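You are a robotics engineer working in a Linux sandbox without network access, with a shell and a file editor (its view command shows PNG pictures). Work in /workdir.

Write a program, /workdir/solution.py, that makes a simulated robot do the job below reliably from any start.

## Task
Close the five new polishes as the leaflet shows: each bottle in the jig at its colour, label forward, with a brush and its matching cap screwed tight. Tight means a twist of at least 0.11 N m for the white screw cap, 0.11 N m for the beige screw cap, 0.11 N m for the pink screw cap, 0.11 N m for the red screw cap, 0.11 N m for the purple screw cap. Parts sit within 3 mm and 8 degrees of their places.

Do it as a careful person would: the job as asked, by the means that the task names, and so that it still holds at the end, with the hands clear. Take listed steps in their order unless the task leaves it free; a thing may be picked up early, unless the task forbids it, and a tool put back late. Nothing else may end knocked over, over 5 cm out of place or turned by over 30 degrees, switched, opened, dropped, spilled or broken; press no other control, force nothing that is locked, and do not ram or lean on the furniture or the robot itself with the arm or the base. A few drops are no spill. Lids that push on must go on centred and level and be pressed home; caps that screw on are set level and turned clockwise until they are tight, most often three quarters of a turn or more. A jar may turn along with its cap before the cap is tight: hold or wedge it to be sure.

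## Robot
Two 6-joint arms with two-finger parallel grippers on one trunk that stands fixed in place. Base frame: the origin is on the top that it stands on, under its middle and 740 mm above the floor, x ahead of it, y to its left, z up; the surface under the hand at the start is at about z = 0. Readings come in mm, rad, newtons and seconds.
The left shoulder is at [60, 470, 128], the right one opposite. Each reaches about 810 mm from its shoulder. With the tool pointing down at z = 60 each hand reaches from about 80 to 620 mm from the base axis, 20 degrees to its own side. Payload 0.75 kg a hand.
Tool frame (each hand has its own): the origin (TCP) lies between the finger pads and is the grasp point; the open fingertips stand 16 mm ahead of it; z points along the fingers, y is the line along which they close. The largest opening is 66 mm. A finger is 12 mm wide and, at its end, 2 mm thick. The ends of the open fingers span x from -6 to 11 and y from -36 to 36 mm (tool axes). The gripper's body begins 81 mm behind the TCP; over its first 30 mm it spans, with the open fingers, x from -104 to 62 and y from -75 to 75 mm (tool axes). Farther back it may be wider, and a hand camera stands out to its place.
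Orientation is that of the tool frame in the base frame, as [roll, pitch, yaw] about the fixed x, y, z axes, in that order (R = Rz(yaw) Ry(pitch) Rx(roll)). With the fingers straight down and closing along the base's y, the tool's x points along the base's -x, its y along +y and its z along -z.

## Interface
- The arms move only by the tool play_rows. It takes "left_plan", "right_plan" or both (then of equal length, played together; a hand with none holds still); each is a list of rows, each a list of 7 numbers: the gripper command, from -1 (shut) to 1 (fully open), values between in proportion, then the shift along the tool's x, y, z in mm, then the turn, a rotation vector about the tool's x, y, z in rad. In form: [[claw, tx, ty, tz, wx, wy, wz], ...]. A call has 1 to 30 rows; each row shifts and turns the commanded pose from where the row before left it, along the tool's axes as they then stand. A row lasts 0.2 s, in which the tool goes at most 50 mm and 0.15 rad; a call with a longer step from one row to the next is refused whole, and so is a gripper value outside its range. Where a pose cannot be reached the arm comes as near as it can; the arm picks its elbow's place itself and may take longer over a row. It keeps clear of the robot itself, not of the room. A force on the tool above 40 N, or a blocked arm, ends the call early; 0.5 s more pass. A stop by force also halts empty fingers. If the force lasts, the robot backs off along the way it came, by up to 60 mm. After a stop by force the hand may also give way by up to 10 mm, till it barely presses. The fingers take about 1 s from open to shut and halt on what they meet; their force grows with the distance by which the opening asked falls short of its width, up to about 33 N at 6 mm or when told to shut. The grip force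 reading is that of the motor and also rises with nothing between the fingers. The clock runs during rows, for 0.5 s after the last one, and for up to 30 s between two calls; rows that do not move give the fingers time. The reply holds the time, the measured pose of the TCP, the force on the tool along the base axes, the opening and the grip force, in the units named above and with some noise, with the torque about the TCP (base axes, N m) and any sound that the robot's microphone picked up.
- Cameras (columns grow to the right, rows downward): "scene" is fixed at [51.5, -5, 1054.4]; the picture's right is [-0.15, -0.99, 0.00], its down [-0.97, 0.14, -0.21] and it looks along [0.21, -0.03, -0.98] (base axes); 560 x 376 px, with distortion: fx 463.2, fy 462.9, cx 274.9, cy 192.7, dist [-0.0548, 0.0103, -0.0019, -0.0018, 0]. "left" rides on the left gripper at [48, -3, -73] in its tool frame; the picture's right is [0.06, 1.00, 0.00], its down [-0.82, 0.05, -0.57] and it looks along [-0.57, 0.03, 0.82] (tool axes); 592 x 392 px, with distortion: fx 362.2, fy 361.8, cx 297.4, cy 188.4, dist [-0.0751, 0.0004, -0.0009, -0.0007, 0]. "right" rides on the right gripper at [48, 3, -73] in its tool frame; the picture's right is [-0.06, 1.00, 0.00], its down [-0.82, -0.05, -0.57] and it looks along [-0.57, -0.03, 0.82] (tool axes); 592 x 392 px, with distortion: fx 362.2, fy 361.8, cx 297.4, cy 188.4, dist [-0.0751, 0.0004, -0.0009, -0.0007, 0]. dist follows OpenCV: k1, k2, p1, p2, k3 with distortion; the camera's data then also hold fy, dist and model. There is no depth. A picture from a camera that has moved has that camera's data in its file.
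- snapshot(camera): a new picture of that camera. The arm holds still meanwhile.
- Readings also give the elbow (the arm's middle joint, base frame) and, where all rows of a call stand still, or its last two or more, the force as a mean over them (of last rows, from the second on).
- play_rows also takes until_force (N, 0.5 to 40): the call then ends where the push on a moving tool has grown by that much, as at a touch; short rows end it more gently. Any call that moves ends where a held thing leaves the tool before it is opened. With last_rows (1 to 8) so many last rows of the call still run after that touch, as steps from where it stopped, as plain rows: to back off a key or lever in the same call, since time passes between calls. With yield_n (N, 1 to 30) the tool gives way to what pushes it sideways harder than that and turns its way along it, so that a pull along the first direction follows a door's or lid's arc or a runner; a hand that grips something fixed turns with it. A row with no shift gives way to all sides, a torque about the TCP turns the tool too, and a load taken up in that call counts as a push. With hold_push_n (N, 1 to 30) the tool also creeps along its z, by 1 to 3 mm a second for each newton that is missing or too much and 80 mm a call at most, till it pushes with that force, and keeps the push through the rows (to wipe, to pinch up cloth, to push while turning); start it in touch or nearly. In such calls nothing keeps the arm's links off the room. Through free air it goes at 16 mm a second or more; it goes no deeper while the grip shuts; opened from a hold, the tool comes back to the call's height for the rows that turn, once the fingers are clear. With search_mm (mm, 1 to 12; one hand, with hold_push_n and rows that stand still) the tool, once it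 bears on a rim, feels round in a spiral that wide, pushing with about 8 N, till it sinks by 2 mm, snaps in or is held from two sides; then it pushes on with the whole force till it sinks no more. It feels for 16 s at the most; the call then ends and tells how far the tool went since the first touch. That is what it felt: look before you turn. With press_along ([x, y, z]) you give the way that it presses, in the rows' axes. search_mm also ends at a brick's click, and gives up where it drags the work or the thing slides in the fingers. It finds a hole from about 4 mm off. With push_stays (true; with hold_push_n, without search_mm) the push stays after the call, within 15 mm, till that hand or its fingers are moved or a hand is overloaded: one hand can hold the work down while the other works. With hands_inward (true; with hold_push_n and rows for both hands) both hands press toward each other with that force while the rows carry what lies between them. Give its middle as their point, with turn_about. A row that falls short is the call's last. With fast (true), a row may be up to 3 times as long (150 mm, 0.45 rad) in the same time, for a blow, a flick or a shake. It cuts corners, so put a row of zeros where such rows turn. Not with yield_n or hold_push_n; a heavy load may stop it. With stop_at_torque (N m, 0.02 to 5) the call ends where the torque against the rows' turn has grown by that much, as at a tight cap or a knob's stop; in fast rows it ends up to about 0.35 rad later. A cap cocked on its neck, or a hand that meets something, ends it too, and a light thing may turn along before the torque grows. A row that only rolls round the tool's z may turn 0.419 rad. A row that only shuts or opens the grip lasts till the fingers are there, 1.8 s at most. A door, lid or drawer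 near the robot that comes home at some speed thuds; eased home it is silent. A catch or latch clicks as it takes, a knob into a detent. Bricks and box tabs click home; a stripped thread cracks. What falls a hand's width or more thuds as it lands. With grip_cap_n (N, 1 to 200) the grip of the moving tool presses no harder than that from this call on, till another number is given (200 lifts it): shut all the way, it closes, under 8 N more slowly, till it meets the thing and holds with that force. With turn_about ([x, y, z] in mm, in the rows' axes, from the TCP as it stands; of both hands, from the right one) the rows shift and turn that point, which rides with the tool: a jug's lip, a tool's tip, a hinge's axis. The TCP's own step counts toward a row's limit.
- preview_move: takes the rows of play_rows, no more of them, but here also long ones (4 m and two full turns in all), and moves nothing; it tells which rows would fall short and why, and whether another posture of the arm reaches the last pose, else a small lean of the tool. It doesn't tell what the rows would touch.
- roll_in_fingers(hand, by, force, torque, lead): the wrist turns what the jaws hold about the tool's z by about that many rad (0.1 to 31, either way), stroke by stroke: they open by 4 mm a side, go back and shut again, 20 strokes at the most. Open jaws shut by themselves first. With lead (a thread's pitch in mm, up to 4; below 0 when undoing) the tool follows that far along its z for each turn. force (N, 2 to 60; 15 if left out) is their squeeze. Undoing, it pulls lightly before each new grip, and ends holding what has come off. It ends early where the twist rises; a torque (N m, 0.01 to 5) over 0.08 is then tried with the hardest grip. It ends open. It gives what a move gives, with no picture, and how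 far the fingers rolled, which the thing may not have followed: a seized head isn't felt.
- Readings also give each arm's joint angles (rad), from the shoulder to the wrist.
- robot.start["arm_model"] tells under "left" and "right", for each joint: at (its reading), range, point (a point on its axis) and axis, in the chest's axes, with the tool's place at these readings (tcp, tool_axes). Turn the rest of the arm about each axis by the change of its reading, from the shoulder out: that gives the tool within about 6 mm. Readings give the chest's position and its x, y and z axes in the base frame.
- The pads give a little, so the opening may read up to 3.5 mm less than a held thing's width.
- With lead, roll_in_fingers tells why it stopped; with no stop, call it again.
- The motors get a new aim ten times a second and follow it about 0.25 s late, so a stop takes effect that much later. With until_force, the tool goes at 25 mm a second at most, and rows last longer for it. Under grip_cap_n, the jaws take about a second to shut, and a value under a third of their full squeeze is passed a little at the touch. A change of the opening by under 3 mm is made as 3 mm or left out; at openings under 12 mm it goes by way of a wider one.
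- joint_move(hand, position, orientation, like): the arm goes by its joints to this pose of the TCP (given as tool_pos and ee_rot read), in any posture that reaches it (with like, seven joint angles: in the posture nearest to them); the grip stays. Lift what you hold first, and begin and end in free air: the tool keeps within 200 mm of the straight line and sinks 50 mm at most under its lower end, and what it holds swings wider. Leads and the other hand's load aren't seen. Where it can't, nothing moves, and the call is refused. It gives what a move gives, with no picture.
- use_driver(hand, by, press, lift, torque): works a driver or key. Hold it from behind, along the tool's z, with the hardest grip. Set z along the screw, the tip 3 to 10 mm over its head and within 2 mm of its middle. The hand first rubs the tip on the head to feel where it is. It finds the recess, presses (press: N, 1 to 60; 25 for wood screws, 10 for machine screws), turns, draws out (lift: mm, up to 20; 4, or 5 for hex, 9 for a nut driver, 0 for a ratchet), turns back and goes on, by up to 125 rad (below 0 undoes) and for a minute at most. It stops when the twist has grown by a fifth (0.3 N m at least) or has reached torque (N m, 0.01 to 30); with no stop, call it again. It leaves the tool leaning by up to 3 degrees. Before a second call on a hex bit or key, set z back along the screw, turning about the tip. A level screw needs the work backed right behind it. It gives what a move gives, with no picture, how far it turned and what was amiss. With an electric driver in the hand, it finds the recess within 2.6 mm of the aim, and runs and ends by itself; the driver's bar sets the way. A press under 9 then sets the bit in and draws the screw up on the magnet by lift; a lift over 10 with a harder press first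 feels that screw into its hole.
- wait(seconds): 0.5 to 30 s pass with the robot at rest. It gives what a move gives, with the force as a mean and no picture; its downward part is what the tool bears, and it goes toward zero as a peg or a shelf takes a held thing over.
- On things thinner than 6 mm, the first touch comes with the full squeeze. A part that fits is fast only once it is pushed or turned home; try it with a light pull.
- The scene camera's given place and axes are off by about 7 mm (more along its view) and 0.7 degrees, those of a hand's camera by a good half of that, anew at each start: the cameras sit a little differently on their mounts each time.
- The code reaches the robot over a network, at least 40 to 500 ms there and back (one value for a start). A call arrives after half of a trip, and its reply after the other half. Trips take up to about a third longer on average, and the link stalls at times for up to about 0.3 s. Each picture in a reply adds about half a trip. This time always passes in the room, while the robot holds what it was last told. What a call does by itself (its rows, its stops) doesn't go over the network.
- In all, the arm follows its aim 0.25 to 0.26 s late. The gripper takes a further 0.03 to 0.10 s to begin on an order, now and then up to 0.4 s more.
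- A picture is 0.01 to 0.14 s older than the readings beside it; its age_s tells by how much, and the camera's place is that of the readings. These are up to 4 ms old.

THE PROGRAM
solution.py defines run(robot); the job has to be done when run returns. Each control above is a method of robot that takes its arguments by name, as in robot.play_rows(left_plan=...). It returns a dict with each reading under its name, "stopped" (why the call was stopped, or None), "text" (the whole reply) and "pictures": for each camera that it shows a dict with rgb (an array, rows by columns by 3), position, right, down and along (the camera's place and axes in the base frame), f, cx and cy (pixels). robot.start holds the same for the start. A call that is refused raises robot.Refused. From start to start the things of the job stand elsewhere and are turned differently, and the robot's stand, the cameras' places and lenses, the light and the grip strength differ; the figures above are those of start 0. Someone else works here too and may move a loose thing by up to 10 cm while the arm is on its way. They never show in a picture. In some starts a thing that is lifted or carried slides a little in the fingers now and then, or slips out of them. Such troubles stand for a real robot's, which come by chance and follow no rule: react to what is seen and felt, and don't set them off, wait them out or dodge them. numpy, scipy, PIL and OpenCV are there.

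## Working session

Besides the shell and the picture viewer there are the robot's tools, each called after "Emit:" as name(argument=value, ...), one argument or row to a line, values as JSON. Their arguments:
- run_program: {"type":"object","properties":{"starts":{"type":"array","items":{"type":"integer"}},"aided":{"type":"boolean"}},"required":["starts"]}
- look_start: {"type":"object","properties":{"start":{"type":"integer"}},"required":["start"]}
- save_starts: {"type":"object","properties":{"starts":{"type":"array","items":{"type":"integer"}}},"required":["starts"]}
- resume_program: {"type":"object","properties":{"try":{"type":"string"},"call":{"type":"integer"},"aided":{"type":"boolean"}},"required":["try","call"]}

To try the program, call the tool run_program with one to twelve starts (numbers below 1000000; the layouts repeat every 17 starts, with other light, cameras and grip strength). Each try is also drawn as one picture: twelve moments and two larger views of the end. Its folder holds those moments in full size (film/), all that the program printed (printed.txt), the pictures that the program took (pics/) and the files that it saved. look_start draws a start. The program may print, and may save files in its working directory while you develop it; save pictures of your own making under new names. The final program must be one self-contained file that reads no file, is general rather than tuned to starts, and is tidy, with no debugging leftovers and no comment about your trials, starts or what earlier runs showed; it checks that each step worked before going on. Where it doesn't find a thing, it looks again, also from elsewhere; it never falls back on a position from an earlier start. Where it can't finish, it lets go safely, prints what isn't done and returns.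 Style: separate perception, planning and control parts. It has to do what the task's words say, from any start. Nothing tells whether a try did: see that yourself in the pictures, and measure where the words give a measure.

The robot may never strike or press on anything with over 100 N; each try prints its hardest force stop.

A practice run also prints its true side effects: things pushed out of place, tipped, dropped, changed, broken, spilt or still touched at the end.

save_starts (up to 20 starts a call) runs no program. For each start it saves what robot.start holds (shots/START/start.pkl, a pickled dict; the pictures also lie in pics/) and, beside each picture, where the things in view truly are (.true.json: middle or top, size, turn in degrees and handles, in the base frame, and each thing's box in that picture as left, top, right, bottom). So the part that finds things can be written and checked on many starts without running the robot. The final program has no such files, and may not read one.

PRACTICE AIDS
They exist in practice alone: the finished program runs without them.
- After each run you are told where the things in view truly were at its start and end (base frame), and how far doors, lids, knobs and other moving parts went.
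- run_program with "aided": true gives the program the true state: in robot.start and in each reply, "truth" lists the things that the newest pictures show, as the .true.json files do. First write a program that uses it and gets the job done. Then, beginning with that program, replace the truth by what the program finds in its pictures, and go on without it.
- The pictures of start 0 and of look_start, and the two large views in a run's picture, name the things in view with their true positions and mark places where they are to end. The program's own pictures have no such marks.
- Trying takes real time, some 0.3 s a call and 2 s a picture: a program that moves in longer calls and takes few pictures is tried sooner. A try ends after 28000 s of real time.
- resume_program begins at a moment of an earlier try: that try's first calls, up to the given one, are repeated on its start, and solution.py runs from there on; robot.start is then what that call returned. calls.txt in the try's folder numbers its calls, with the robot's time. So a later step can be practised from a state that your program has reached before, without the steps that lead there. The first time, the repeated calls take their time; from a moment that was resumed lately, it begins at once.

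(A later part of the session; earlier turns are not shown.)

Emit:
run_program(
  starts=[28],
  aided=true,
)

```text
start 28: the program ran to its end; ended at 98 s after 555 calls; force stops 0; side effects: none; picture: runs/026_start28/film.png
truly, at the start (base frame, mm): capping jig middle [300.0, -50.0, 12.0], turned -90.0 degrees; square white bottle middle [274.0, 218.0, 34.0], turned -90.0 degrees; polish brush middle [353.0, -238.0, 38.0], turned -89.0 degrees; square beige bottle middle [323.0, 156.0, 34.0], turned -120.0 degrees; polish brush middle [353.0, -275.0, 38.0], turned -89.0 degrees; square pink bottle middle [274.0, 280.0, 34.0], turned -90.0 degrees; polish brush middle [354.0, -312.0, 38.0], turned -89.0 degrees; square red bottle middle [326.0, 235.0, 34.0], turned 139.0 degrees; polish brush middle [354.0, -349.0, 38.0], turned -89.0 degrees; square purple bottle middle [274.0, 156.0, 34.0], turned -90.0 degrees; polish brush middle [355.0, -386.0, 38.0], turned -89.0 degrees; white screw cap middle [285.0, -385.0, 19.0], turned 152.0 degrees; red screw cap middle [264.0, -247.0, 19.0], turned -20.0 degrees; purple screw cap middle [306.0, -301.0, 19.0], turned -27.0 degrees; cap board middle [311.0, -313.0, 27.0], turned -89.0 degrees; polish batch leaflet middle [564.0, -62.0, 133.0], turned -93.0 degrees
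truly, at the end (base frame, mm): capping jig middle [300.0, -50.0, 12.0], turned -90.0 degrees; square white bottle middle [274.0, 218.0, 34.0], turned -90.0 degrees; polish brush middle [353.0, -238.0, 38.0], turned -89.0 degrees; square beige bottle middle [323.0, 156.0, 34.0], turned -120.0 degrees; square pink bottle middle [274.0, 280.0, 34.0], turned -90.0 degrees; square red bottle middle [326.0, 235.0, 34.0], turned 139.0 degrees; polish brush middle [354.0, -349.0, 38.0], turned -89.0 degrees; square purple bottle middle [274.0, 156.0, 34.0], turned -90.0 degrees; polish brush middle [355.0, -386.0, 38.0], turned -89.0 degrees; white screw cap middle [285.0, -385.0, 19.0], turned 152.0 degrees; red screw cap middle [264.0, -247.0, 19.0], turned -20.0 degrees; purple screw cap middle [306.0, -301.0, 19.0], turned -27.0 degrees; cap board middle [311.0, -313.0, 27.0], turned -89.0 degrees; polish batch leaflet middle [564.0, -62.0, 133.0], turned -93.0 degrees; bottle board middle [310.0, 218.0, 4.0], turned -90.0 degrees
```

View /workdir/dev/a.png

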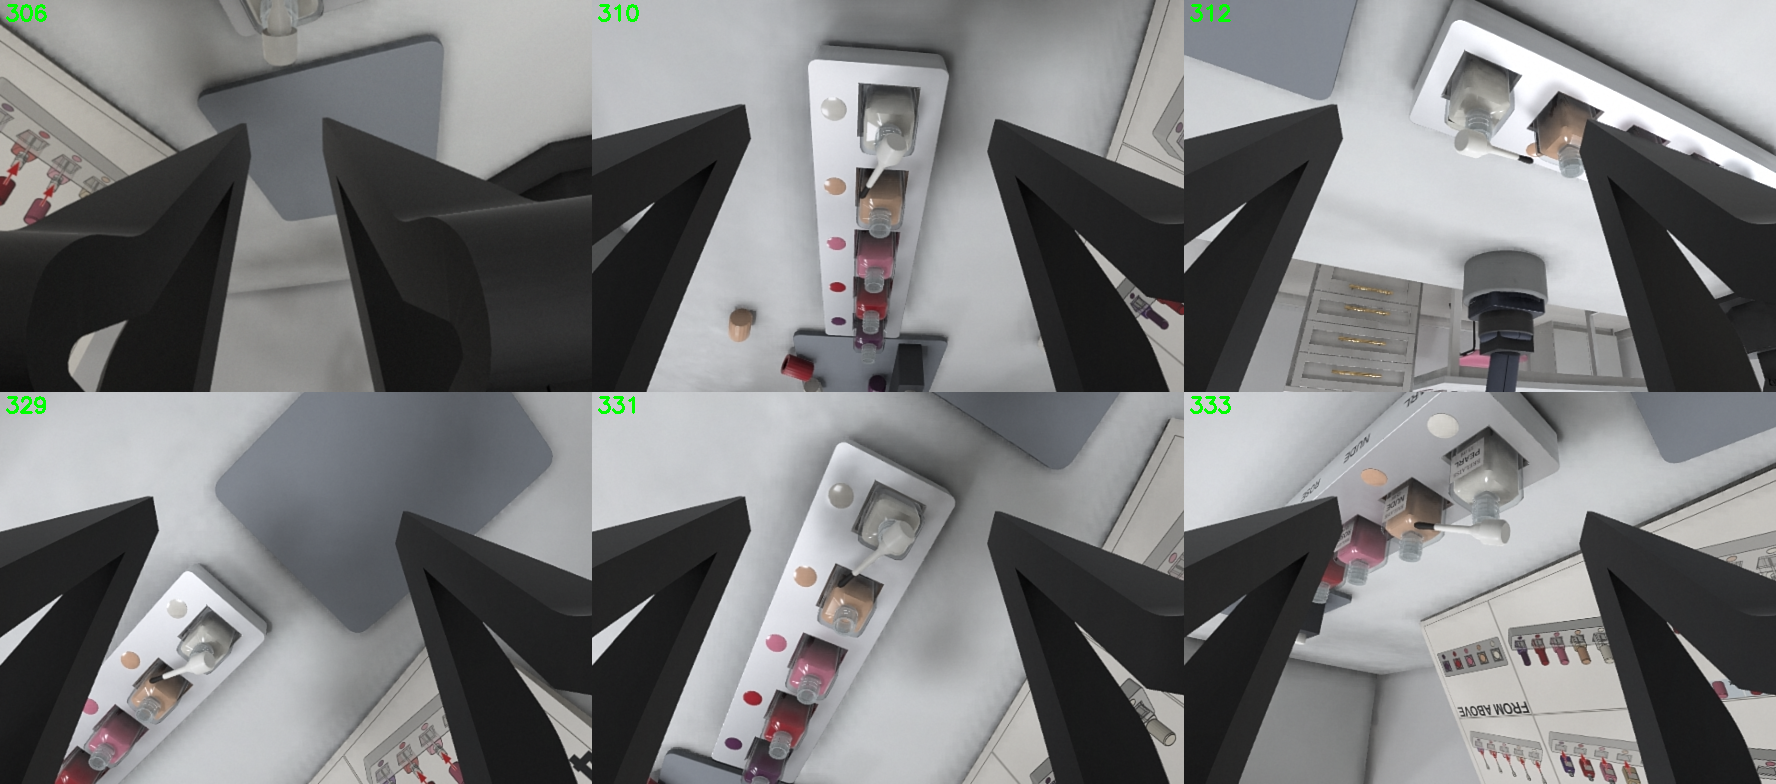

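```bash
cd /workdir/dev; wc -l src/*.py; cat src/a_geometry.py src/b_shapes.py
```

```text
   149 src/a_geometry.py
   148 src/b_shapes.py
   196 src/c_vision.py
   383 src/d_things.py
   118 src/e_space.py
   281 src/f_plan.py
   184 src/g_arm.py
   366 src/h_watch.py
   250 src/i_hands.py
    80 src/j_job.py
  2155 total
"""Close five nail polishes: bottles into the jig, brushes into the bottles, caps on and tight.

Lengths are in mm, angles in rad unless a name or a docstring says degrees. A pose is a 4 x 4 matrix.
"""
import contextlib
import functools
import itertools
from dataclasses import dataclass, field

import cv2
import numpy as np
from scipy.optimize import least_squares, lsq_linear
from scipy.spatial.transform import Rotation

# ======================================================================================================================
# Geometry and kinematics
# ======================================================================================================================

X, Y, Z = range(3)
UP = np.array([0.0, 0.0, 1.0])
HANDS = ("left", "right")
SHOULDER = {"left": np.array([60.0, 470.0, 128.0]), "right": np.array([60.0, -470.0, 128.0])}
UPPER_ARM, FOREARM, WRIST_TO_TCP = np.array([59.55, 0.0, 300.0]), 300.0, 199.8
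JOINT_RANGE = np.array([[-2.6, 2.6], [-1.6, 1.2], [0.3, 3.0], [-2.2, 2.2], [0.3, 2.17], [-3.0, 3.0]])


def shift(x=0.0, y=0.0, z=0.0):
    """Pose(s) that only translate."""
    offset = np.stack(np.broadcast_arrays(x, y, z), -1)
    pose = np.tile(np.eye(4), offset.shape[:-1] + (1, 1))
    pose[..., :3, 3] = offset
    return pose


def turn(axis, angle):
    """Pose(s) that only rotate about one axis."""
    pose = np.tile(np.eye(4), np.shape(angle) + (1, 1))
    i, j = (axis + 1) % 3, (axis + 2) % 3
    pose[..., i, i] = pose[..., j, j] = np.cos(angle)
    pose[..., j, i] = np.sin(angle)
    pose[..., i, j] = -np.sin(angle)
    return pose


def make_pose(axes, position):
    pose = shift(*np.moveaxis(np.asarray(position, float), -1, 0))
    pose[..., :3, :3] = axes
    return pose


def inverse(pose):
    return np.linalg.inv(pose)


def apply(pose, points):
    """Points (m, 3) carried by pose(s) (..., 4, 4)."""
    return np.atleast_2d(points) @ np.swapaxes(pose[..., :3, :3], -1, -2) + pose[..., None, :3, 3]


def nudge(pose, step):
    """Pose(s) moved by step[:3] and turned about their own origin by the rotation vector step[3:]."""
    return make_pose(Rotation.from_rotvec(step[..., 3:]).as_matrix() @ pose[..., :3, :3], pose[..., :3, 3] + step[..., :3])


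def gap(pose, origin):
    """The step that nudges origin onto pose."""
    spin = Rotation.from_matrix(pose[..., :3, :3] @ np.swapaxes(origin[..., :3, :3], -1, -2)).as_rotvec()
    return np.concatenate([pose[..., :3, 3] - origin[..., :3, 3], spin], -1)


def unit(vector):
    return vector / (np.linalg.norm(vector, axis=-1, keepdims=True) + 1e-9)


def bearing(vector):
    return np.arctan2(vector[..., Y], vector[..., X])


def grid(*axes):
    """All combinations of the given values, one flat array for each argument."""
    return [a.ravel() for a in np.meshgrid(*axes, indexing="ij")]


def attitude(heading, lean):
    """A tool that points down, its camera facing the heading, its fingers leaning that way by lean."""
    return turn(Z, heading) @ turn(Y, np.pi - np.asarray(lean))


def forward(hand, q):
    """Poses of the elbow and of the tool at joint angles (..., 6)."""
    elbow = shift(*SHOULDER[hand]) @ turn(Z, q[..., 0]) @ turn(Y, q[..., 1]) @ shift(*UPPER_ARM) @ turn(Y, q[..., 2])
    wrist = elbow @ shift(z=FOREARM) @ turn(Z, q[..., 3]) @ turn(Y, q[..., 4]) @ turn(Z, q[..., 5])
    return elbow, wrist @ shift(z=WRIST_TO_TCP)


def backward(hand, tool):
    """Joint angles for tool pose(s), elbow up; not a number where the pose is too far."""
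    wrist = tool[..., :3, 3] - WRIST_TO_TCP * tool[..., :3, Z] - SHOULDER[hand]
    upper, crank = np.linalg.norm(UPPER_ARM), np.arctan2(UPPER_ARM[X], UPPER_ARM[Z])
    cosine = ((wrist ** 2).sum(-1) - upper ** 2 - FOREARM ** 2) / (2 * upper * FOREARM)
    bend = np.arccos(np.where(np.abs(cosine) < 1, cosine, np.nan))
    q0, q2 = bearing(wrist), bend + crank
    q1 = (np.arctan2(np.hypot(wrist[..., X], wrist[..., Y]), wrist[..., Z]) - crank
          - np.arctan2(FOREARM * np.sin(bend), upper + FOREARM * np.cos(bend)))
    rest = turn(Y, -q1 - q2) @ turn(Z, -q0) @ tool
    return np.stack([q0, q1, q2, bearing(rest[..., Z]), np.arccos(np.clip(rest[..., Z, Z], -1, 1)),
                     np.arctan2(rest[..., Z, Y], -rest[..., Z, X])], -1)


def joint_room(q):
    """How far the angles stay inside their ranges; negative when they do not."""
    return np.nan_to_num(np.minimum(q - JOINT_RANGE[:, 0], JOINT_RANGE[:, 1] - q).min(-1), nan=-1.0)


def slack(q):
    """How far each joint trails its aim; the shoulder's friction grows with the load of the outstretched arm."""
    reach = np.linalg.norm(UPPER_ARM) * np.sin(q[1] + np.arctan2(UPPER_ARM[X], UPPER_ARM[Z])) + FOREARM * np.sin(q[1] + q[2])
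    return np.array([0.0015, 0.001 + 2.5e-5 * abs(reach), 0.005, 0.0015, 0.0015, 0.002])


class ArmModel:
    """Where an arm and its camera truly are at given motor readings, by errors that calibration finds."""

    # Expected sizes of the joints' offsets, the base's shift and turn, and the camera's shift and turn on its mount.
    SPREAD = np.array([0.012, 0.005, 0.005, 0.04, 0.035, 0.035, 6, 2.5, 1.2, 0.003, 0.003, 0.001,
                       3.5, 3, 3, 0.006, 0.006, 0.006])

    def __init__(self, hand, mount):
        self.hand, self.mount = hand, mount
        self.table_tints = []    # the colour that this arm's camera gives to the table, picture by picture
        self.mishaps = []        # tool poses at which this arm has failed
        self.set_errors(np.zeros(len(self.SPREAD)))

    def set_errors(self, errors):
        self.errors = errors
        self.base = nudge(shift(*SHOULDER[self.hand]), errors[6:12]) @ shift(*-SHOULDER[self.hand])
        self.lens = nudge(self.mount, errors[12:])

    def links(self, q):
        return [self.base @ pose for pose in forward(self.hand, q + self.errors[:6])]

    def tool(self, q):
        return self.links(q)[1]

    def camera(self, q):
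        return self.tool(q) @ self.lens

    def joints(self, tool):
        return backward(self.hand, inverse(self.base) @ tool) - self.errors[:6]


# ======================================================================================================================
# Shapes: what the things look like
# ======================================================================================================================

# A finger's sections from its tip back: z, least and greatest x, inner and outer face's distance from the gap.
FINGER = np.array([[16.5, -2, 8.5, 0, 2], [0, -9, 12, 2, 9], [-20, -17, 16, 4.5, 19], [-35, -24, 20, 6, 26],
                   [-50, -30, 29, 7, 30], [-60, -26, 25, 7, 30], [-70, -22, 21, 7, 30]])

# An outline is an array of edge samples. A row holds the point, the edge's direction, the normals of the two faces
# that meet there, and 1 where the surface is smooth, so that the edge shows only as a silhouette.
POINT, TANGENT, FACE_A, FACE_B, SMOOTH = slice(0, 3), slice(3, 6), slice(6, 9), slice(9, 12), 12


def edge(a, b, face_a, face_b, smooth=False, step=2.5):
    count = max(1, round(np.linalg.norm(b - a) / step))
    points = a + (np.arange(count)[:, None] + 0.5) / count * (b - a)
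    return np.c_[points, np.tile(np.r_[unit(b - a), face_a, face_b, smooth], (count, 1))]


def circle(radius, z, count=24):
    angle = np.arange(count) * 2 * np.pi / count
    return np.c_[radius * np.cos(angle), radius * np.sin(angle), np.full(count, float(z))]


def rectangle(half_x, half_y, z, rounding=0.0):
    """Corner points, anticlockwise."""
    angle = np.linspace(0, np.pi / 2, 4) if rounding else np.zeros(1)
    return np.array([[sx * (half_x - rounding) + rounding * np.cos(a + k * np.pi / 2),
                      sy * (half_y - rounding) + rounding * np.sin(a + k * np.pi / 2), z]
                     for k, (sx, sy) in enumerate([(1, 1), (-1, 1), (-1, -1), (1, -1)]) for a in angle])


def marking(corners, normal=UP, step=2.5):
    """A closed line on a flat face."""
    return np.vstack([edge(a, b, normal, normal, step=step) for a, b in zip(corners, np.roll(corners, -1, 0))])


def solid(rings, sharp, smooth_sides=True, step=2.5):
    """The edges of a body through these rings, from the bottom up; sharp lists the rings that show as creases."""
    rings = np.array(rings)
    sides = unit(np.cross(np.roll(rings, -1, 1)[:-1] - rings[:-1], rings[1:] - rings[:-1]))
    faces = np.concatenate([np.broadcast_to(-UP, sides[:1].shape), sides, np.broadcast_to(UP, sides[:1].shape)])
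    edges = []
    for i, k in np.ndindex(rings.shape[:2]):
        edges.append(edge(rings[i, k - 1], rings[i, k], faces[i, k - 1], faces[i + 1, k - 1], i not in sharp, step))
        if i:
            edges.append(edge(rings[i - 1, k], rings[i, k], faces[i, k - 1], faces[i, k], smooth_sides, step))
    return np.vstack(edges)


def facing(outline, eyes):
    """Which samples show to eye(s) given in the outline's frame."""
    a, b = (eyes @ outline[:, face].T > (outline[:, POINT] * outline[:, face]).sum(1) for face in (FACE_A, FACE_B))
    return np.where(outline[:, SMOOTH] > 0, a != b, a | b)


# The jig's frame lies on the table under its middle, x along the pockets, the colour dots on the side of -y.
JIG_SIZE = np.array([269.6, 71.8, 24.0])
POCKET_PITCH, POCKET_HALF = 54.0, 16.0
POCKETS = np.array([[(i - 2) * POCKET_PITCH, 6.0, 10.0] for i in range(5)])
DOTS = POCKETS * [1, 0, 0] + [0, -23.0, 24.35]
JIG = np.vstack([marking(rectangle(*JIG_SIZE[:2] / 2, JIG_SIZE[Z], 4), step=4)]
                + [marking(rectangle(POCKET_HALF, POCKET_HALF, JIG_SIZE[Z]) + pocket * [1, 1, 0]) for pocket in POCKETS]
                + [marking(circle(6.8, 0, 18) + dot) for dot in DOTS])

# The rack's frame lies on the table under its middle, x along its holes; the board that bears it extends toward +y.
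RACK_SIZE, BOARD_SIZE, BOARD_MIDDLE = np.array([183.0, 25.4, 53.0]), np.array([200.0, 170.0, 8.0]), np.array([0, 43.0, 0])
BOARD_TOP = BOARD_SIZE[Z]
HOLES = np.array([[(i - 2) * 37.0, 0.0, 12.5] for i in range(5)])
RACK = np.vstack([solid([rectangle(*RACK_SIZE[:2] / 2, z) for z in (BOARD_TOP, RACK_SIZE[Z])], [0, 1], False, step=4),
                  marking(rectangle(*BOARD_SIZE[:2] / 2, BOARD_TOP, 10) + BOARD_MIDDLE, step=10)])

# The leaflet's frame lies at the middle of its foot, x along it; the sheet leans back toward +y.
SHEET, SHEET_SIZE = turn(X, np.radians(60)) @ shift(y=153), np.array([420.0, 306.0])
LEAFLET = np.vstack([marking(apply(SHEET @ shift(y=y), rectangle(half_x, half_y, 0)), SHEET[:3, Z], step=8)
                     for half_x, half_y, y in ((210, 152, 0), (201, 64, -78), (67, 127, -15))])

# A part's frame lies at its lower end as it is to stand, z up. A bottle's label faces -y.
BOTTLE = np.vstack([
    solid([rectangle(12.2, 12.2, 5, 4), rectangle(12.2, 12.2, 33, 4), rectangle(6, 6, 36.5, 5)], [0, 1], step=2),
    solid([rectangle(14, 14, 0, 4.5), rectangle(14, 14, 35, 4.5), rectangle(7, 7, 38, 6)], [0], step=2),
    solid([circle(6.2, 37.4), circle(6.2, 50.5)], [0, 1], step=2), marking(circle(4.3, 50.5))])
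LABEL = shift(0, -14, 23.5) @ turn(X, np.pi / 2)
LABEL_PRINT = ((1, 10.4, 8.5, 0), (-0.8, 7.5, 1.8, 0), (-0.2, 8, 1.1, 5.7), (-0.2, 4, 1.1, -5.5))  # shade, half sizes, y
BRUSH_HEAD = solid([circle(5.7, 40.5), circle(5.7, 49.8), circle(4.8, 51)], [0, 2], step=1.2)
BRUSH = np.vstack([BRUSH_HEAD, solid([circle(r, z, 12) for r, z in ((1, 0), (1.7, 3), (1.7, 12.5), (1.7, 34.5), (3.7, 39.5))],
                                     [0, 2], step=2)])
CAP = solid([circle(r, z, 32) for r, z in ((10.9, 0), (10.9, 30.5), (9.7, 32))], [0, 2], step=2)


COLOURS = ("white", "beige", "pink", "red", "purple")    # in the order of the jig's pockets
WHITE, TINTED = 0, (1, 2, 3, 4)
BLACK, PALE = 5, 6                                       # of a brush's bristles, and of the rest of it


@dataclass(frozen=True, eq=False)
class Kind:
    """What the parts of one kind have in common."""
    name: str
    outline: np.ndarray
    core: np.ndarray        # points behind which the part shows its colour
    likeness: float         # from this likeness on it is surely seen
    square: bool
    sections: tuple         # its body from the bottom up: half width, lower and upper height
    rests: tuple            # the ways it can rest: its axis's angle from the vertical (degrees), its middle's height
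    steady: int             # in how many of these, counted from the first, it can be put down without toppling
    pinches: tuple          # where to take it, best first: the height on it, and how far the fingertips go beyond
    leans: tuple            # the angles (degrees) between the fingers and its axis that may be used
    seat: float             # the height of its lower end over the table when it is set in its place
    entry: float            # how far above that it can first meet what takes it
    sunk: float             # up to which height it is hidden there

    @property
    def plausible(self):
        """The likeness that does where there is other reason to expect the part."""
        return self.likeness - 0.15

    @property
    def height(self):
        return self.sections[-1][2]

    @property
    def width(self):
        return 2 * max(section[0] for section in self.sections)

    @property
    def middle(self):
        return shift(z=self.height / 2)


def core(radius, zs):
    return np.vstack([circle(radius, z, 4) for z in zs])


BOTTLES = Kind("bottle", BOTTLE, core(9, (8, 19, 30)), likeness=0.6, square=True, sections=((14, 0, 37), (6.3, 37, 51)),
               rests=((0, 25.5), (90, 14)), steady=2, pinches=((27, 7), (29, 5)), leans=tuple(range(-50, 51, 10)),
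               seat=10.0, entry=14.0, sunk=14.0)
BRUSHES = Kind("brush", BRUSH, core(0.5, (3, 6.5, 10)), likeness=0.7, square=False, sections=((2, 0, 40.5), (5.7, 40.5, 51)),
               rests=((84, 4.4), (0, 25.5)), steady=1, pinches=((47, 4), (48, 3), (45.5, 1)), leans=tuple(range(-95, 96, 5)),
               seat=20.5, entry=40.5, sunk=40.5)
CAPS = Kind("cap", CAP, core(7, (5, 16, 27)), likeness=0.7, square=False, sections=((10.9, 0, 32),),
            rests=((0, 16), (90, 10.9), (72, 12)), steady=2, pinches=((21, 5), (21, 3)), leans=tuple(range(-140, 141, 5)),
            seat=55.0, entry=16.5, sunk=-1.0)
STEM = core(0.3, range(16, 50, 4))
BRUSH_TOP = np.vstack([circle(radius, BRUSHES.height, 12) for radius in (1, 2.3, 3.6)])
THREAD_PITCH, THREAD_LENGTH = 3.0, 6.0
```

```bash
cd /workdir/dev; cat src/e_space.py src/f_plan.py
```

```text
# ======================================================================================================================
# Planning: room to move
# ======================================================================================================================

def spheres(radius, xs, ys, zs):
    return np.column_stack(grid(xs, ys, zs, [radius]))


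def finger_points(opening, side, step=5.0):
    """Points along the four long edges of one finger, in the tool frame, section by section."""
    zs = np.r_[np.arange(FINGER[0, 0], -10, -step), np.arange(-10, FINGER[-1, 0] - 1, -2 * step)]
    x0, x1, inner, outer = (np.interp(-zs, -FINGER[:, 0], FINGER[:, i]) for i in range(1, 5))
    return np.stack([np.c_[x, side * (opening / 2 + y), zs] for x in (x0, x1) for y in (inner, outer)], 1)


def hand_spheres(opening):
    """The gripper as spheres (x, y, z, radius) in the tool frame; the bulky parts carry a safety margin."""
    edges = np.vstack([finger_points(opening, side) for side in (-1, 1)])
    fingers = np.vstack([edges.reshape(-1, 3), ((edges[:, :2] + edges[:, 2:]) / 2).reshape(-1, 3)])
    return np.vstack([
        np.c_[fingers, np.clip(-0.06 * fingers[:, Z], 0, 3)],
        spheres(19, [-19, 13], np.linspace(-62, 62, 7), [-87]),                # rail
        spheres(14, [32, 48], [0], [-78]),                                     # camera
        spheres(16, [-96], [-14, 14], [-104, -118]),                           # box on the back of the hand
        spheres(18, [-74, -50], [-12, 12], [-120]),
        spheres(48, [0], [0], [-140, -170, -200])])                            # wrist


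def box(pose, size, centre=(0, 0, 0), rounding=0.0):
    """An obstacle: a box about a centre in the frame pose, its upright edges rounded."""
    return inverse(pose @ shift(*centre)), np.array(size) / 2 - [rounding, rounding, 0], rounding


def column(x, y, radius, height):
    return box(shift(x, y), (2 * radius, 2 * radius, 2 * height), rounding=radius)


def distance(points, obstacle):
    to_box, half, rounding = obstacle
    excess = np.abs(points @ to_box[:3, :3].T + to_box[:3, 3]) - half
    flat = np.hypot(np.maximum(excess[..., X], 0), np.maximum(excess[..., Y], 0))
    flat += np.minimum(np.maximum(excess[..., X], excess[..., Y]), 0) - rounding
    height = excess[..., Z]
    return np.hypot(np.maximum(flat, 0), np.maximum(height, 0)) + np.minimum(np.maximum(flat, height), 0)


def clearance(model, tools, body, obstacles, enough=20.0):
    """For each tool pose, the least distance of the body's spheres and the forearm from table and obstacles.

    It is negative for a pose that the arm cannot take.
    """
    q = model.joints(tools)
    result = np.full(len(tools), -99.0)
    reached = joint_room(q) > -0.03
    if reached.any():
        forearm = spheres(42, [0], [0], np.linspace(0, FOREARM - 40, 6))
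        points = np.concatenate([apply(tools[reached], body[:, :3]),
                                 apply(model.links(q[reached])[0], forearm[:, :3])], 1)
        radii = np.r_[body[:, 3], forearm[:, 3]]
        room = np.minimum((points[..., Z] - radii).min(1), enough)
        middle = points.mean(0)
        scatter = np.linalg.norm(points - middle, axis=2).max(0) + radii
        for obstacle in obstacles:
            near = distance(middle, obstacle) < scatter + enough
            if near.any():
                room = np.minimum(room, (distance(points[:, near], obstacle) - radii[near]).min(1))
        result[reached] = room
    return result


def line(start, goal, step):
    """Poses after start on the straight way to goal."""
    change = gap(goal, start)
    count = int(max(1, np.ceil(np.linalg.norm(change[:3]) / step), np.ceil(np.linalg.norm(change[3:]) / 0.1)))
    return np.array([nudge(start, change * (i + 1) / count) for i in range(count)])


def sweep(model, a, b, step):
    """Tool poses on the way from the joint angles a to b, along which every joint turns evenly."""
    fine = model.tool(np.linspace(a, b, 21))
    change = gap(fine[1:], fine[:-1])
    pace = np.maximum(np.linalg.norm(change[:, :3], axis=1) / step, np.linalg.norm(change[:, 3:], axis=1) / 0.12)
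    return model.tool(np.linspace(a, b, int(np.ceil(20 * pace.max() + 1e-6)) + 1)[1:])


def route(model, start, goal, body, obstacles, step=35.0):
    """A free way between two tool poses, as low and direct as it can be; None if there is none.

    Where needed the hand rises, draws in toward its shoulder, and swings aside, away from the robot's mast.
    """
    def lifted(pose, height, inward):
        back = inward * unit((SHOULDER[model.hand] - pose[:3, 3]) * [1, 1, 0])
        return shift(*back[:2], max(0.0, height - pose[Z, 3])) @ pose

    def way(first, second, aside, pace):
        a, b = model.joints(first), model.joints(second)
        swing = aside * np.sign(SHOULDER[model.hand][Y]) * np.eye(6)[0]
        corners = [a, a + swing, b + swing, b] if aside else [a, b]
        legs = [sweep(model, before, after, pace) for before, after in zip(corners, corners[1:])]
        up, down = ([] if np.allclose(*ends) else [line(*ends, pace)] for ends in ((start, first), (second, goal)))
        return np.concatenate(up + legs + down)

    needed = np.clip(clearance(model, np.array([start, goal]), body, obstacles).min() - 1, -20, 10)
    for aside, inward, height in itertools.product((0, 0.35, 0.7), (0, 50, 120), (0, 110, 140, 170, 210, 260)):
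        ends = np.array([lifted(start, height, inward), lifted(goal, height, inward)])
        if joint_room(model.joints(ends)).min() > -0.03:
            if clearance(model, way(*ends, aside, 10.0), body, obstacles).min() > needed:
                return way(*ends, aside, step)
    return None


def viewpoints(model, target, headings, leans, ranges, row=-0.12):
    """Tool poses from which the camera sees the target from a distance, a little above the picture's middle."""
    heading, lean, far = grid(headings, leans, ranges)
    seen = apply(model.lens, far[:, None] * unit(np.array([0, row, 1.0])))
    return shift(*target) @ attitude(heading, lean) @ shift(*-seen.T)


# ======================================================================================================================
# Planning: the scene, grips and moves
# ======================================================================================================================

TIP, PAD = FINGER[0, 0], 3.2    # z of the fingertips and x of their middle, in the tool frame
LEEWAY = 9.0                    # how much wider than a part the fingers open
STANDOFF = 45.0                 # how far above a grip the hand arrives and leaves
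BASES = {hand: column(*SHOULDER[hand][:2], 104, 82) for hand in HANDS}
ROBOT = [column(0, 0, 50, 50), column(0, 0, 40, 100), column(0, 0, 21, 1100), *BASES.values(),
         *(column(*SHOULDER[hand][:2], 55, 180) for hand in HANDS)]


class Scene:
    """Where the things are, as far as that is known."""

    def __init__(self):
        self.jig = self.rack = self.leaflet = None
        self.mapped = False
        self.bottles, self.caps = ([Part(kind, colour) for colour in range(5)] for kind in (BOTTLES, CAPS))
        self.brushes = [Part(BRUSHES, BLACK, oriented=True) for _ in range(5)]
        self.no_room = []       # ground that is not bare table

    @property
    def parts(self):
        return self.bottles + self.brushes + self.caps

    def seat(self, kind, pocket, turned=0.0):
        """The pose of a part that has been set in its place and, if it is a cap, screwed on by this angle."""
        return self.jig @ shift(*POCKETS[pocket, :2], kind.seat - min(THREAD_PITCH * turned / (2 * np.pi), THREAD_LENGTH))

    def lacking(self, pocket):
        """The kind of part that is next to be put in or tightened at a pocket; None once its polish is closed."""
        filled = [part.kind for part in self.parts if part.pocket == pocket and (part.tight or part.kind is not CAPS)]
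        return next((kind for kind in (BOTTLES, BRUSHES, CAPS) if kind not in filled), None)

    def nests(self, part):
        """A missing part as it would be in each free hole or place that it may have fallen into."""
        kind = part.kind
        pockets = [i for i in range(5) if self.lacking(i) is kind and (kind is not CAPS or i == part.colour)]
        places = [(self.seat(kind, i, part.turned), None if kind is BOTTLES else i) for i in pockets]
        if kind is BRUSHES:
            places += [(self.rack @ shift(*hole), None) for hole in HOLES]
        taken = [other.pose[:3, 3] for other in self.parts if other.kind is kind and other.pose is not None]
        return [Part(kind, part.colour, pose, sunk=kind.sunk, pocket=pocket) for pose, pocket in places
                if all(np.linalg.norm(pose[:3, 3] - other) > 15 for other in taken)]

    def levels(self, kind, point):
        """The heights of what a part may rest on near a point."""
        tops = [(self.jig, JIG_SIZE)] + ([(self.rack, RACK_SIZE)] if kind is BRUSHES else [])
        return [0.0, BOARD_TOP] + [size[Z] for pose, size in tops if distance(point * [1, 1, 0], box(pose, size)) < 25]

    def furniture(self):
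        stand = box(shift(400) @ turn(Z, -np.pi / 2) @ turn(X, np.radians(54)), (700, 340, 200), (0, 170, -100))
        if self.leaflet is not None:
            stand = box(self.leaflet @ SHEET, (*SHEET_SIZE + [30, 10], 200), (0, 0, -95))
        right_end = -530 if self.rack is None else self.rack[Y, 3] - 355
        things = ROBOT + [stand, box(shift(690, right_end - 200), (1000, 400, 2000)), box(shift(y=805), (2000, 400, 2000))]
        if self.jig is not None:
            things.append(box(self.jig, JIG_SIZE, (0, 0, JIG_SIZE[Z] / 2)))
        if self.rack is not None:
            things.append(box(self.rack, RACK_SIZE, (0, 0, RACK_SIZE[Z] / 2)))
            things.append(box(self.rack, BOARD_SIZE * [1, 1, 2], BOARD_MIDDLE, 10))
        return things

    def bodies(self, *left_out):
        return [box(part.pose, (2 * half, 2 * half, top - foot), (0, 0, (foot + top) / 2), min(half, 4.5 if half == 14 else half))
                for part in self.parts if part.pose is not None and part not in left_out
                for half, foot, top in part.kind.sections]

    def obstacles(self, *left_out):
        """All that a hand must keep clear of; until the parts have been mapped, that is all the space they could fill."""
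        unknown = [] if self.mapped else [box(shift(), (1200, 1400, 140))]
        return self.furniture() + self.bodies(*left_out) + unknown

    def has_room(self, part, *rivals):
        """Whether a part could be where it is thought to be without standing in something else."""
        axis = apply(part.pose, np.linspace(2, part.kind.height - 2, 8)[:, None] * UP)
        room = min(distance(axis, obstacle).min() for obstacle in self.furniture() + self.bodies(part, *rivals))
        return part.nested or room > part.kind.width / 2 - 12

    def is_open_ground(self, point):
        """Whether a part could lie there: on the table, and not in the robot or behind the leaflet's foot."""
        along, behind, _ = apply(inverse(self.leaflet), point)[0]
        return (-60 < point[X] < 600 and abs(point[Y]) < 620 and not (behind > -8 and abs(along) < 260 + behind / 2)
                and min(distance(point, obstacle) for obstacle in ROBOT) > 0)

    def free_spots(self, part, count=6):
        """Well spread places on the bare table with the most room around them."""
        points = np.column_stack(grid(np.arange(90, 400, 20), np.arange(-380, 381, 20), [2.0]))
        room = np.min([distance(points, obstacle) for obstacle in self.obstacles(part) + self.no_room], 0)
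        worth = np.minimum(room, 75) - 0.03 * np.abs(points[:, Y]) - 0.03 * np.abs(points[:, X] - 230)
        spots = []
        for i in np.argsort(-worth):
            if room[i] > 32 and self.is_open_ground(points[i]) and all(np.linalg.norm(points[i] - s) > 90 for s in spots):
                spots.append(points[i])
        return spots[:count]


def held_spheres(kind, hold):
    """A held part as spheres in the tool frame."""
    rows = [[0, 0, z, half * (1.25 if half == 14 else 1)] for half, foot, top in kind.sections
            for z in np.linspace(foot + 0.7 * half, top - 0.7 * half, 4)]
    return np.c_[apply(hold, np.array(rows)[:, :3]), np.array(rows)[:, 3]]


@dataclass(frozen=True)
class Style:
    """A way to take a part: by its sides or by its ends, the fingers opening wider than that by the leeway."""
    kind: Kind
    by_ends: bool = False
    leeway: float = LEEWAY

    @property
    def width(self):
        return self.kind.height if self.by_ends else self.kind.width

    @property
    def opening(self):
        return self.width + self.leeway

    def grips(self):
        """Tool poses in the part's frame, and how much each is disliked."""
        kind, cramped = self.kind, 0.1 * (LEEWAY - self.leeway)
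        if self.by_ends:
            side, flip, depth = grid(np.arange(0, 6.28, np.pi / 18), [0, np.pi], [7, 5])
            poses = kind.middle @ turn(Z, side) @ turn(X, np.pi / 2) @ turn(Z, flip)
            return poses @ shift(-PAD, 0, depth - TIP), cramped + 0.1 * (10 - depth)
        side, lean, choice = grid(np.arange(4 if kind.square else 1) * np.pi / 2, np.radians(kind.leans), range(len(kind.pinches)))
        height, depth = np.array(kind.pinches)[choice].T
        blind = np.clip(-lean, 0, 0.4) * (1 if kind is BRUSHES else 0.1)    # the camera then sees little of the lower end
        return shift(z=height) @ attitude(side, lean) @ shift(-PAD, 0, depth - TIP), cramped + 0.35 * choice + blind


def twins(kind, pose):
    """The poses that come to the same; for a part that lies, only those that let the fingers close about level."""
    if kind.square:
        return pose[None]
    if is_upright(pose):
        return pose @ turn(Z, np.arange(0, 6.28, np.pi / 12))
    return pose @ turn(Z, bearing(pose[Z]) + np.add(*grid([0, np.pi], np.radians([0, -12, 12, -24, 24]))))


def ease(model, tools, opening, obstacles):
    """How easily an arm works at these tool poses and on the way down to them: up to 3, or -inf where it cannot."""
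    flat = tools.reshape(-1, 4, 4)
    body = hand_spheres(opening)
    result = np.full(len(flat), -np.inf)
    room = np.min([joint_room(model.joints(shift(z=height) @ flat)) for height in (0, STANDOFF + 10)], 0)
    able = np.flatnonzero((room > 0.07) & (apply(flat, body[-20:, :3])[..., Z].min(1) > 15))
    low = clearance(model, flat[able], body, obstacles, 4)
    able, low = able[low > 0.8], low[low > 0.8]
    above = np.min([clearance(model, shift(z=height) @ flat[able], body, obstacles, 8) for height in (8, 22, STANDOFF)], 0)
    value = np.minimum(low / 3, 1) + above / 8 + np.minimum(room[able] / 0.3, 1)
    lean = np.arccos(np.clip(-flat[able, Z, Z], -1, 1))
    value -= 0.6 * lean + 1.5 * np.maximum(lean - 0.9, 0) + 1.5 * np.abs(flat[able, Z, Y])
    for height in (0, STANDOFF):        # the robot keeps clear of its base by its own readings
        as_read = forward(model.hand, model.joints(shift(z=height) @ flat[able]))[1]
        value -= (24 - (distance(apply(as_read, body[:, :3]), BASES[model.hand]) - body[:, 3]).min(1, initial=24)) / 20
    for mishap in model.mishaps:
        value -= np.exp(-((gap(flat[able], mishap) / [25, 25, 25, 0.3, 0.3, 0.3]) ** 2).sum(1))
    result[able] = np.where(above > 0.8, value, -np.inf)
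    return result.reshape(tools.shape[:-2])


@dataclass
class Move:
    """One hand takes a part with this grip (its pose in the part's frame) and sets it at the goal."""
    model: ArmModel
    part: Part
    style: Style
    grip: np.ndarray
    goal: np.ndarray
    pocket: int     # None where the part is only laid down, to be taken anew
    worth: float


class Planner:
    """Finds how a part, taken in one style, gets to a goal."""

    def __init__(self, models, scene, part, style):
        self.models, self.scene, self.part, self.style = models, scene, part, style
        self.grips, self.dislike = style.grips()
        self.obstacles = scene.obstacles(part)
        lowest = apply(part.pose, part.kind.outline[:, POINT])[:, Z].min()
        if BOARD_TOP / 2 < lowest < 1.5 * BOARD_TOP and part.kind is not CAPS and part.sunk < 0:
            self.obstacles.append(column(*part.middle[:2], 45, BOARD_TOP))
        self.taking = {model: self.rate(model, part.pose) for model in models}

    def rate(self, model, pose, among=None):
        """The ease of each grip (columns) on each twin (rows) of a pose; only grips among the given ones are rated."""
        poses = twins(self.part.kind, pose)
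        among = np.ones(len(self.grips), bool) if among is None else among
        result = np.full((len(poses), len(self.grips)), -np.inf)
        if among.any():
            result[:, among] = ease(model, poses[:, None] @ self.grips[among], self.style.opening, self.obstacles)
        return result

    def worth(self, first, second):
        first, second = first.max(0), second.max(0)
        return 0.6 * np.minimum(first, second) + 0.2 * (first + second) - self.dislike

    def move(self, goal, pocket):
        """The best single move to the goal, or None."""
        moves = []
        for model, taking in self.taking.items():
            worth = self.worth(taking, self.rate(model, goal, np.isfinite(taking.max(0))))
            best = np.argmax(worth)
            if np.isfinite(worth[best]):
                twin = twins(self.part.kind, self.part.pose)[np.argmax(taking[:, best])]
                grip = inverse(self.part.pose) @ twin @ self.grips[best]
                moves.append(Move(model, self.part, self.style, grip, goal, pocket, worth[best]))
        return max(moves, key=lambda move: move.worth, default=None)

    def stopovers(self, goal):
        """Poses on the bare table, each with the worth of the best move from there to the goal."""
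        setting = {model: self.rate(model, goal) for model in self.models}
        return best_first((rest, max(self.worth(self.rate(model, rest, np.isfinite(there.max(0))), there).max()
                                     for model, there in setting.items()))
                          for rest in table_rests(self.scene, self.part, self.part.kind.steady))

    def detour(self, stopovers):
        """The best move to one of the stopovers, worth no more than the move that is to follow; or None."""
        best = None
        for rest, onward in stopovers:
            if onward <= (best.worth if best else -np.inf):
                break
            move = self.move(rest, None)
            if move and (best is None or move.worth > best.worth):
                best, move.worth = move, min(move.worth, onward)
        return best


def plan(models, scene, parts, pocket):
    """The best next move that brings one of these parts toward a pocket, or None.

    A part goes by way of the open table where no grip suits both ends, where it lies in a tight spot, and where it is
    not known which way round it is.
    """
    def merit(move):
        return move.worth - 0.5 * (move.pocket is None)

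    kind = parts[0].kind
    goal = scene.seat(kind, pocket)
    planners = [Planner(models, scene, part, Style(kind)) for part in parts]
    moves = [planner.move(goal, pocket) for planner in planners if planner.part.oriented]
    for planner in planners[:2]:
        if not any(move and move.worth > 1.85 for move in moves):
            stopovers = planner.stopovers(goal)
            moves.append(planner.detour(stopovers))
            if max(taking.max() for taking in planner.taking.values()) < 1.5:
                anywhere = [(rest, max(onward, 1.5)) for rest, onward in stopovers]
                ends = (False,) if kind is BRUSHES or is_upright(planner.part.pose) else (False, True)
                moves += [Planner(models, scene, planner.part, Style(kind, by_ends, leeway)).detour(anywhere)
                          for by_ends in ends for leeway in (LEEWAY, 4.0)]
    return max(filter(None, moves), key=merit, default=None)


def table_rests(scene, part, ways):
    """Poses in which a part may be put down on the bare table, in the first few of the ways in which it can rest."""
    for spot, (tilt, height) in itertools.product(scene.free_spots(part), part.kind.rests[:ways]):
        yaws = np.arange(0, 6.28, np.pi / 6) if tilt or part.kind.square else [0.0]
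        for yaw, roll in itertools.product(yaws, np.arange(4 if tilt and part.kind.square else 1) * np.pi / 2):
            yield shift(*spot[:2], height) @ turn(Z, yaw) @ turn(Y, np.radians(tilt)) @ turn(Z, roll) @ inverse(part.kind.middle)


def screwing_sweep(model, cap, opening, obstacles):
    """An upright tool pose on the cap and the widest turn of the wrist that is free from there; None if none is."""
    q = model.joints(cap @ shift(z=CAPS.height - 5) @ attitude(0.0, 0.0))
    if np.isnan(q).any():
        return None, 0.0
    angles = np.linspace(-2.8, 2.8, 57)
    tools = model.tool(np.c_[np.tile(q[:5], (len(angles), 1)), angles])
    body = hand_spheres(opening)
    free = np.min([clearance(model, shift(z=height) @ tools, body, obstacles) for height in (-7, 0, 25)], 0) > 3
    runs = [list(run) for is_free, run in itertools.groupby(range(len(angles)), lambda i: free[i]) if is_free]
    if not runs:
        return None, 0.0
    run = max(runs, key=len)
    return tools[run[0]], angles[run[-1]] - angles[run[0]]
```

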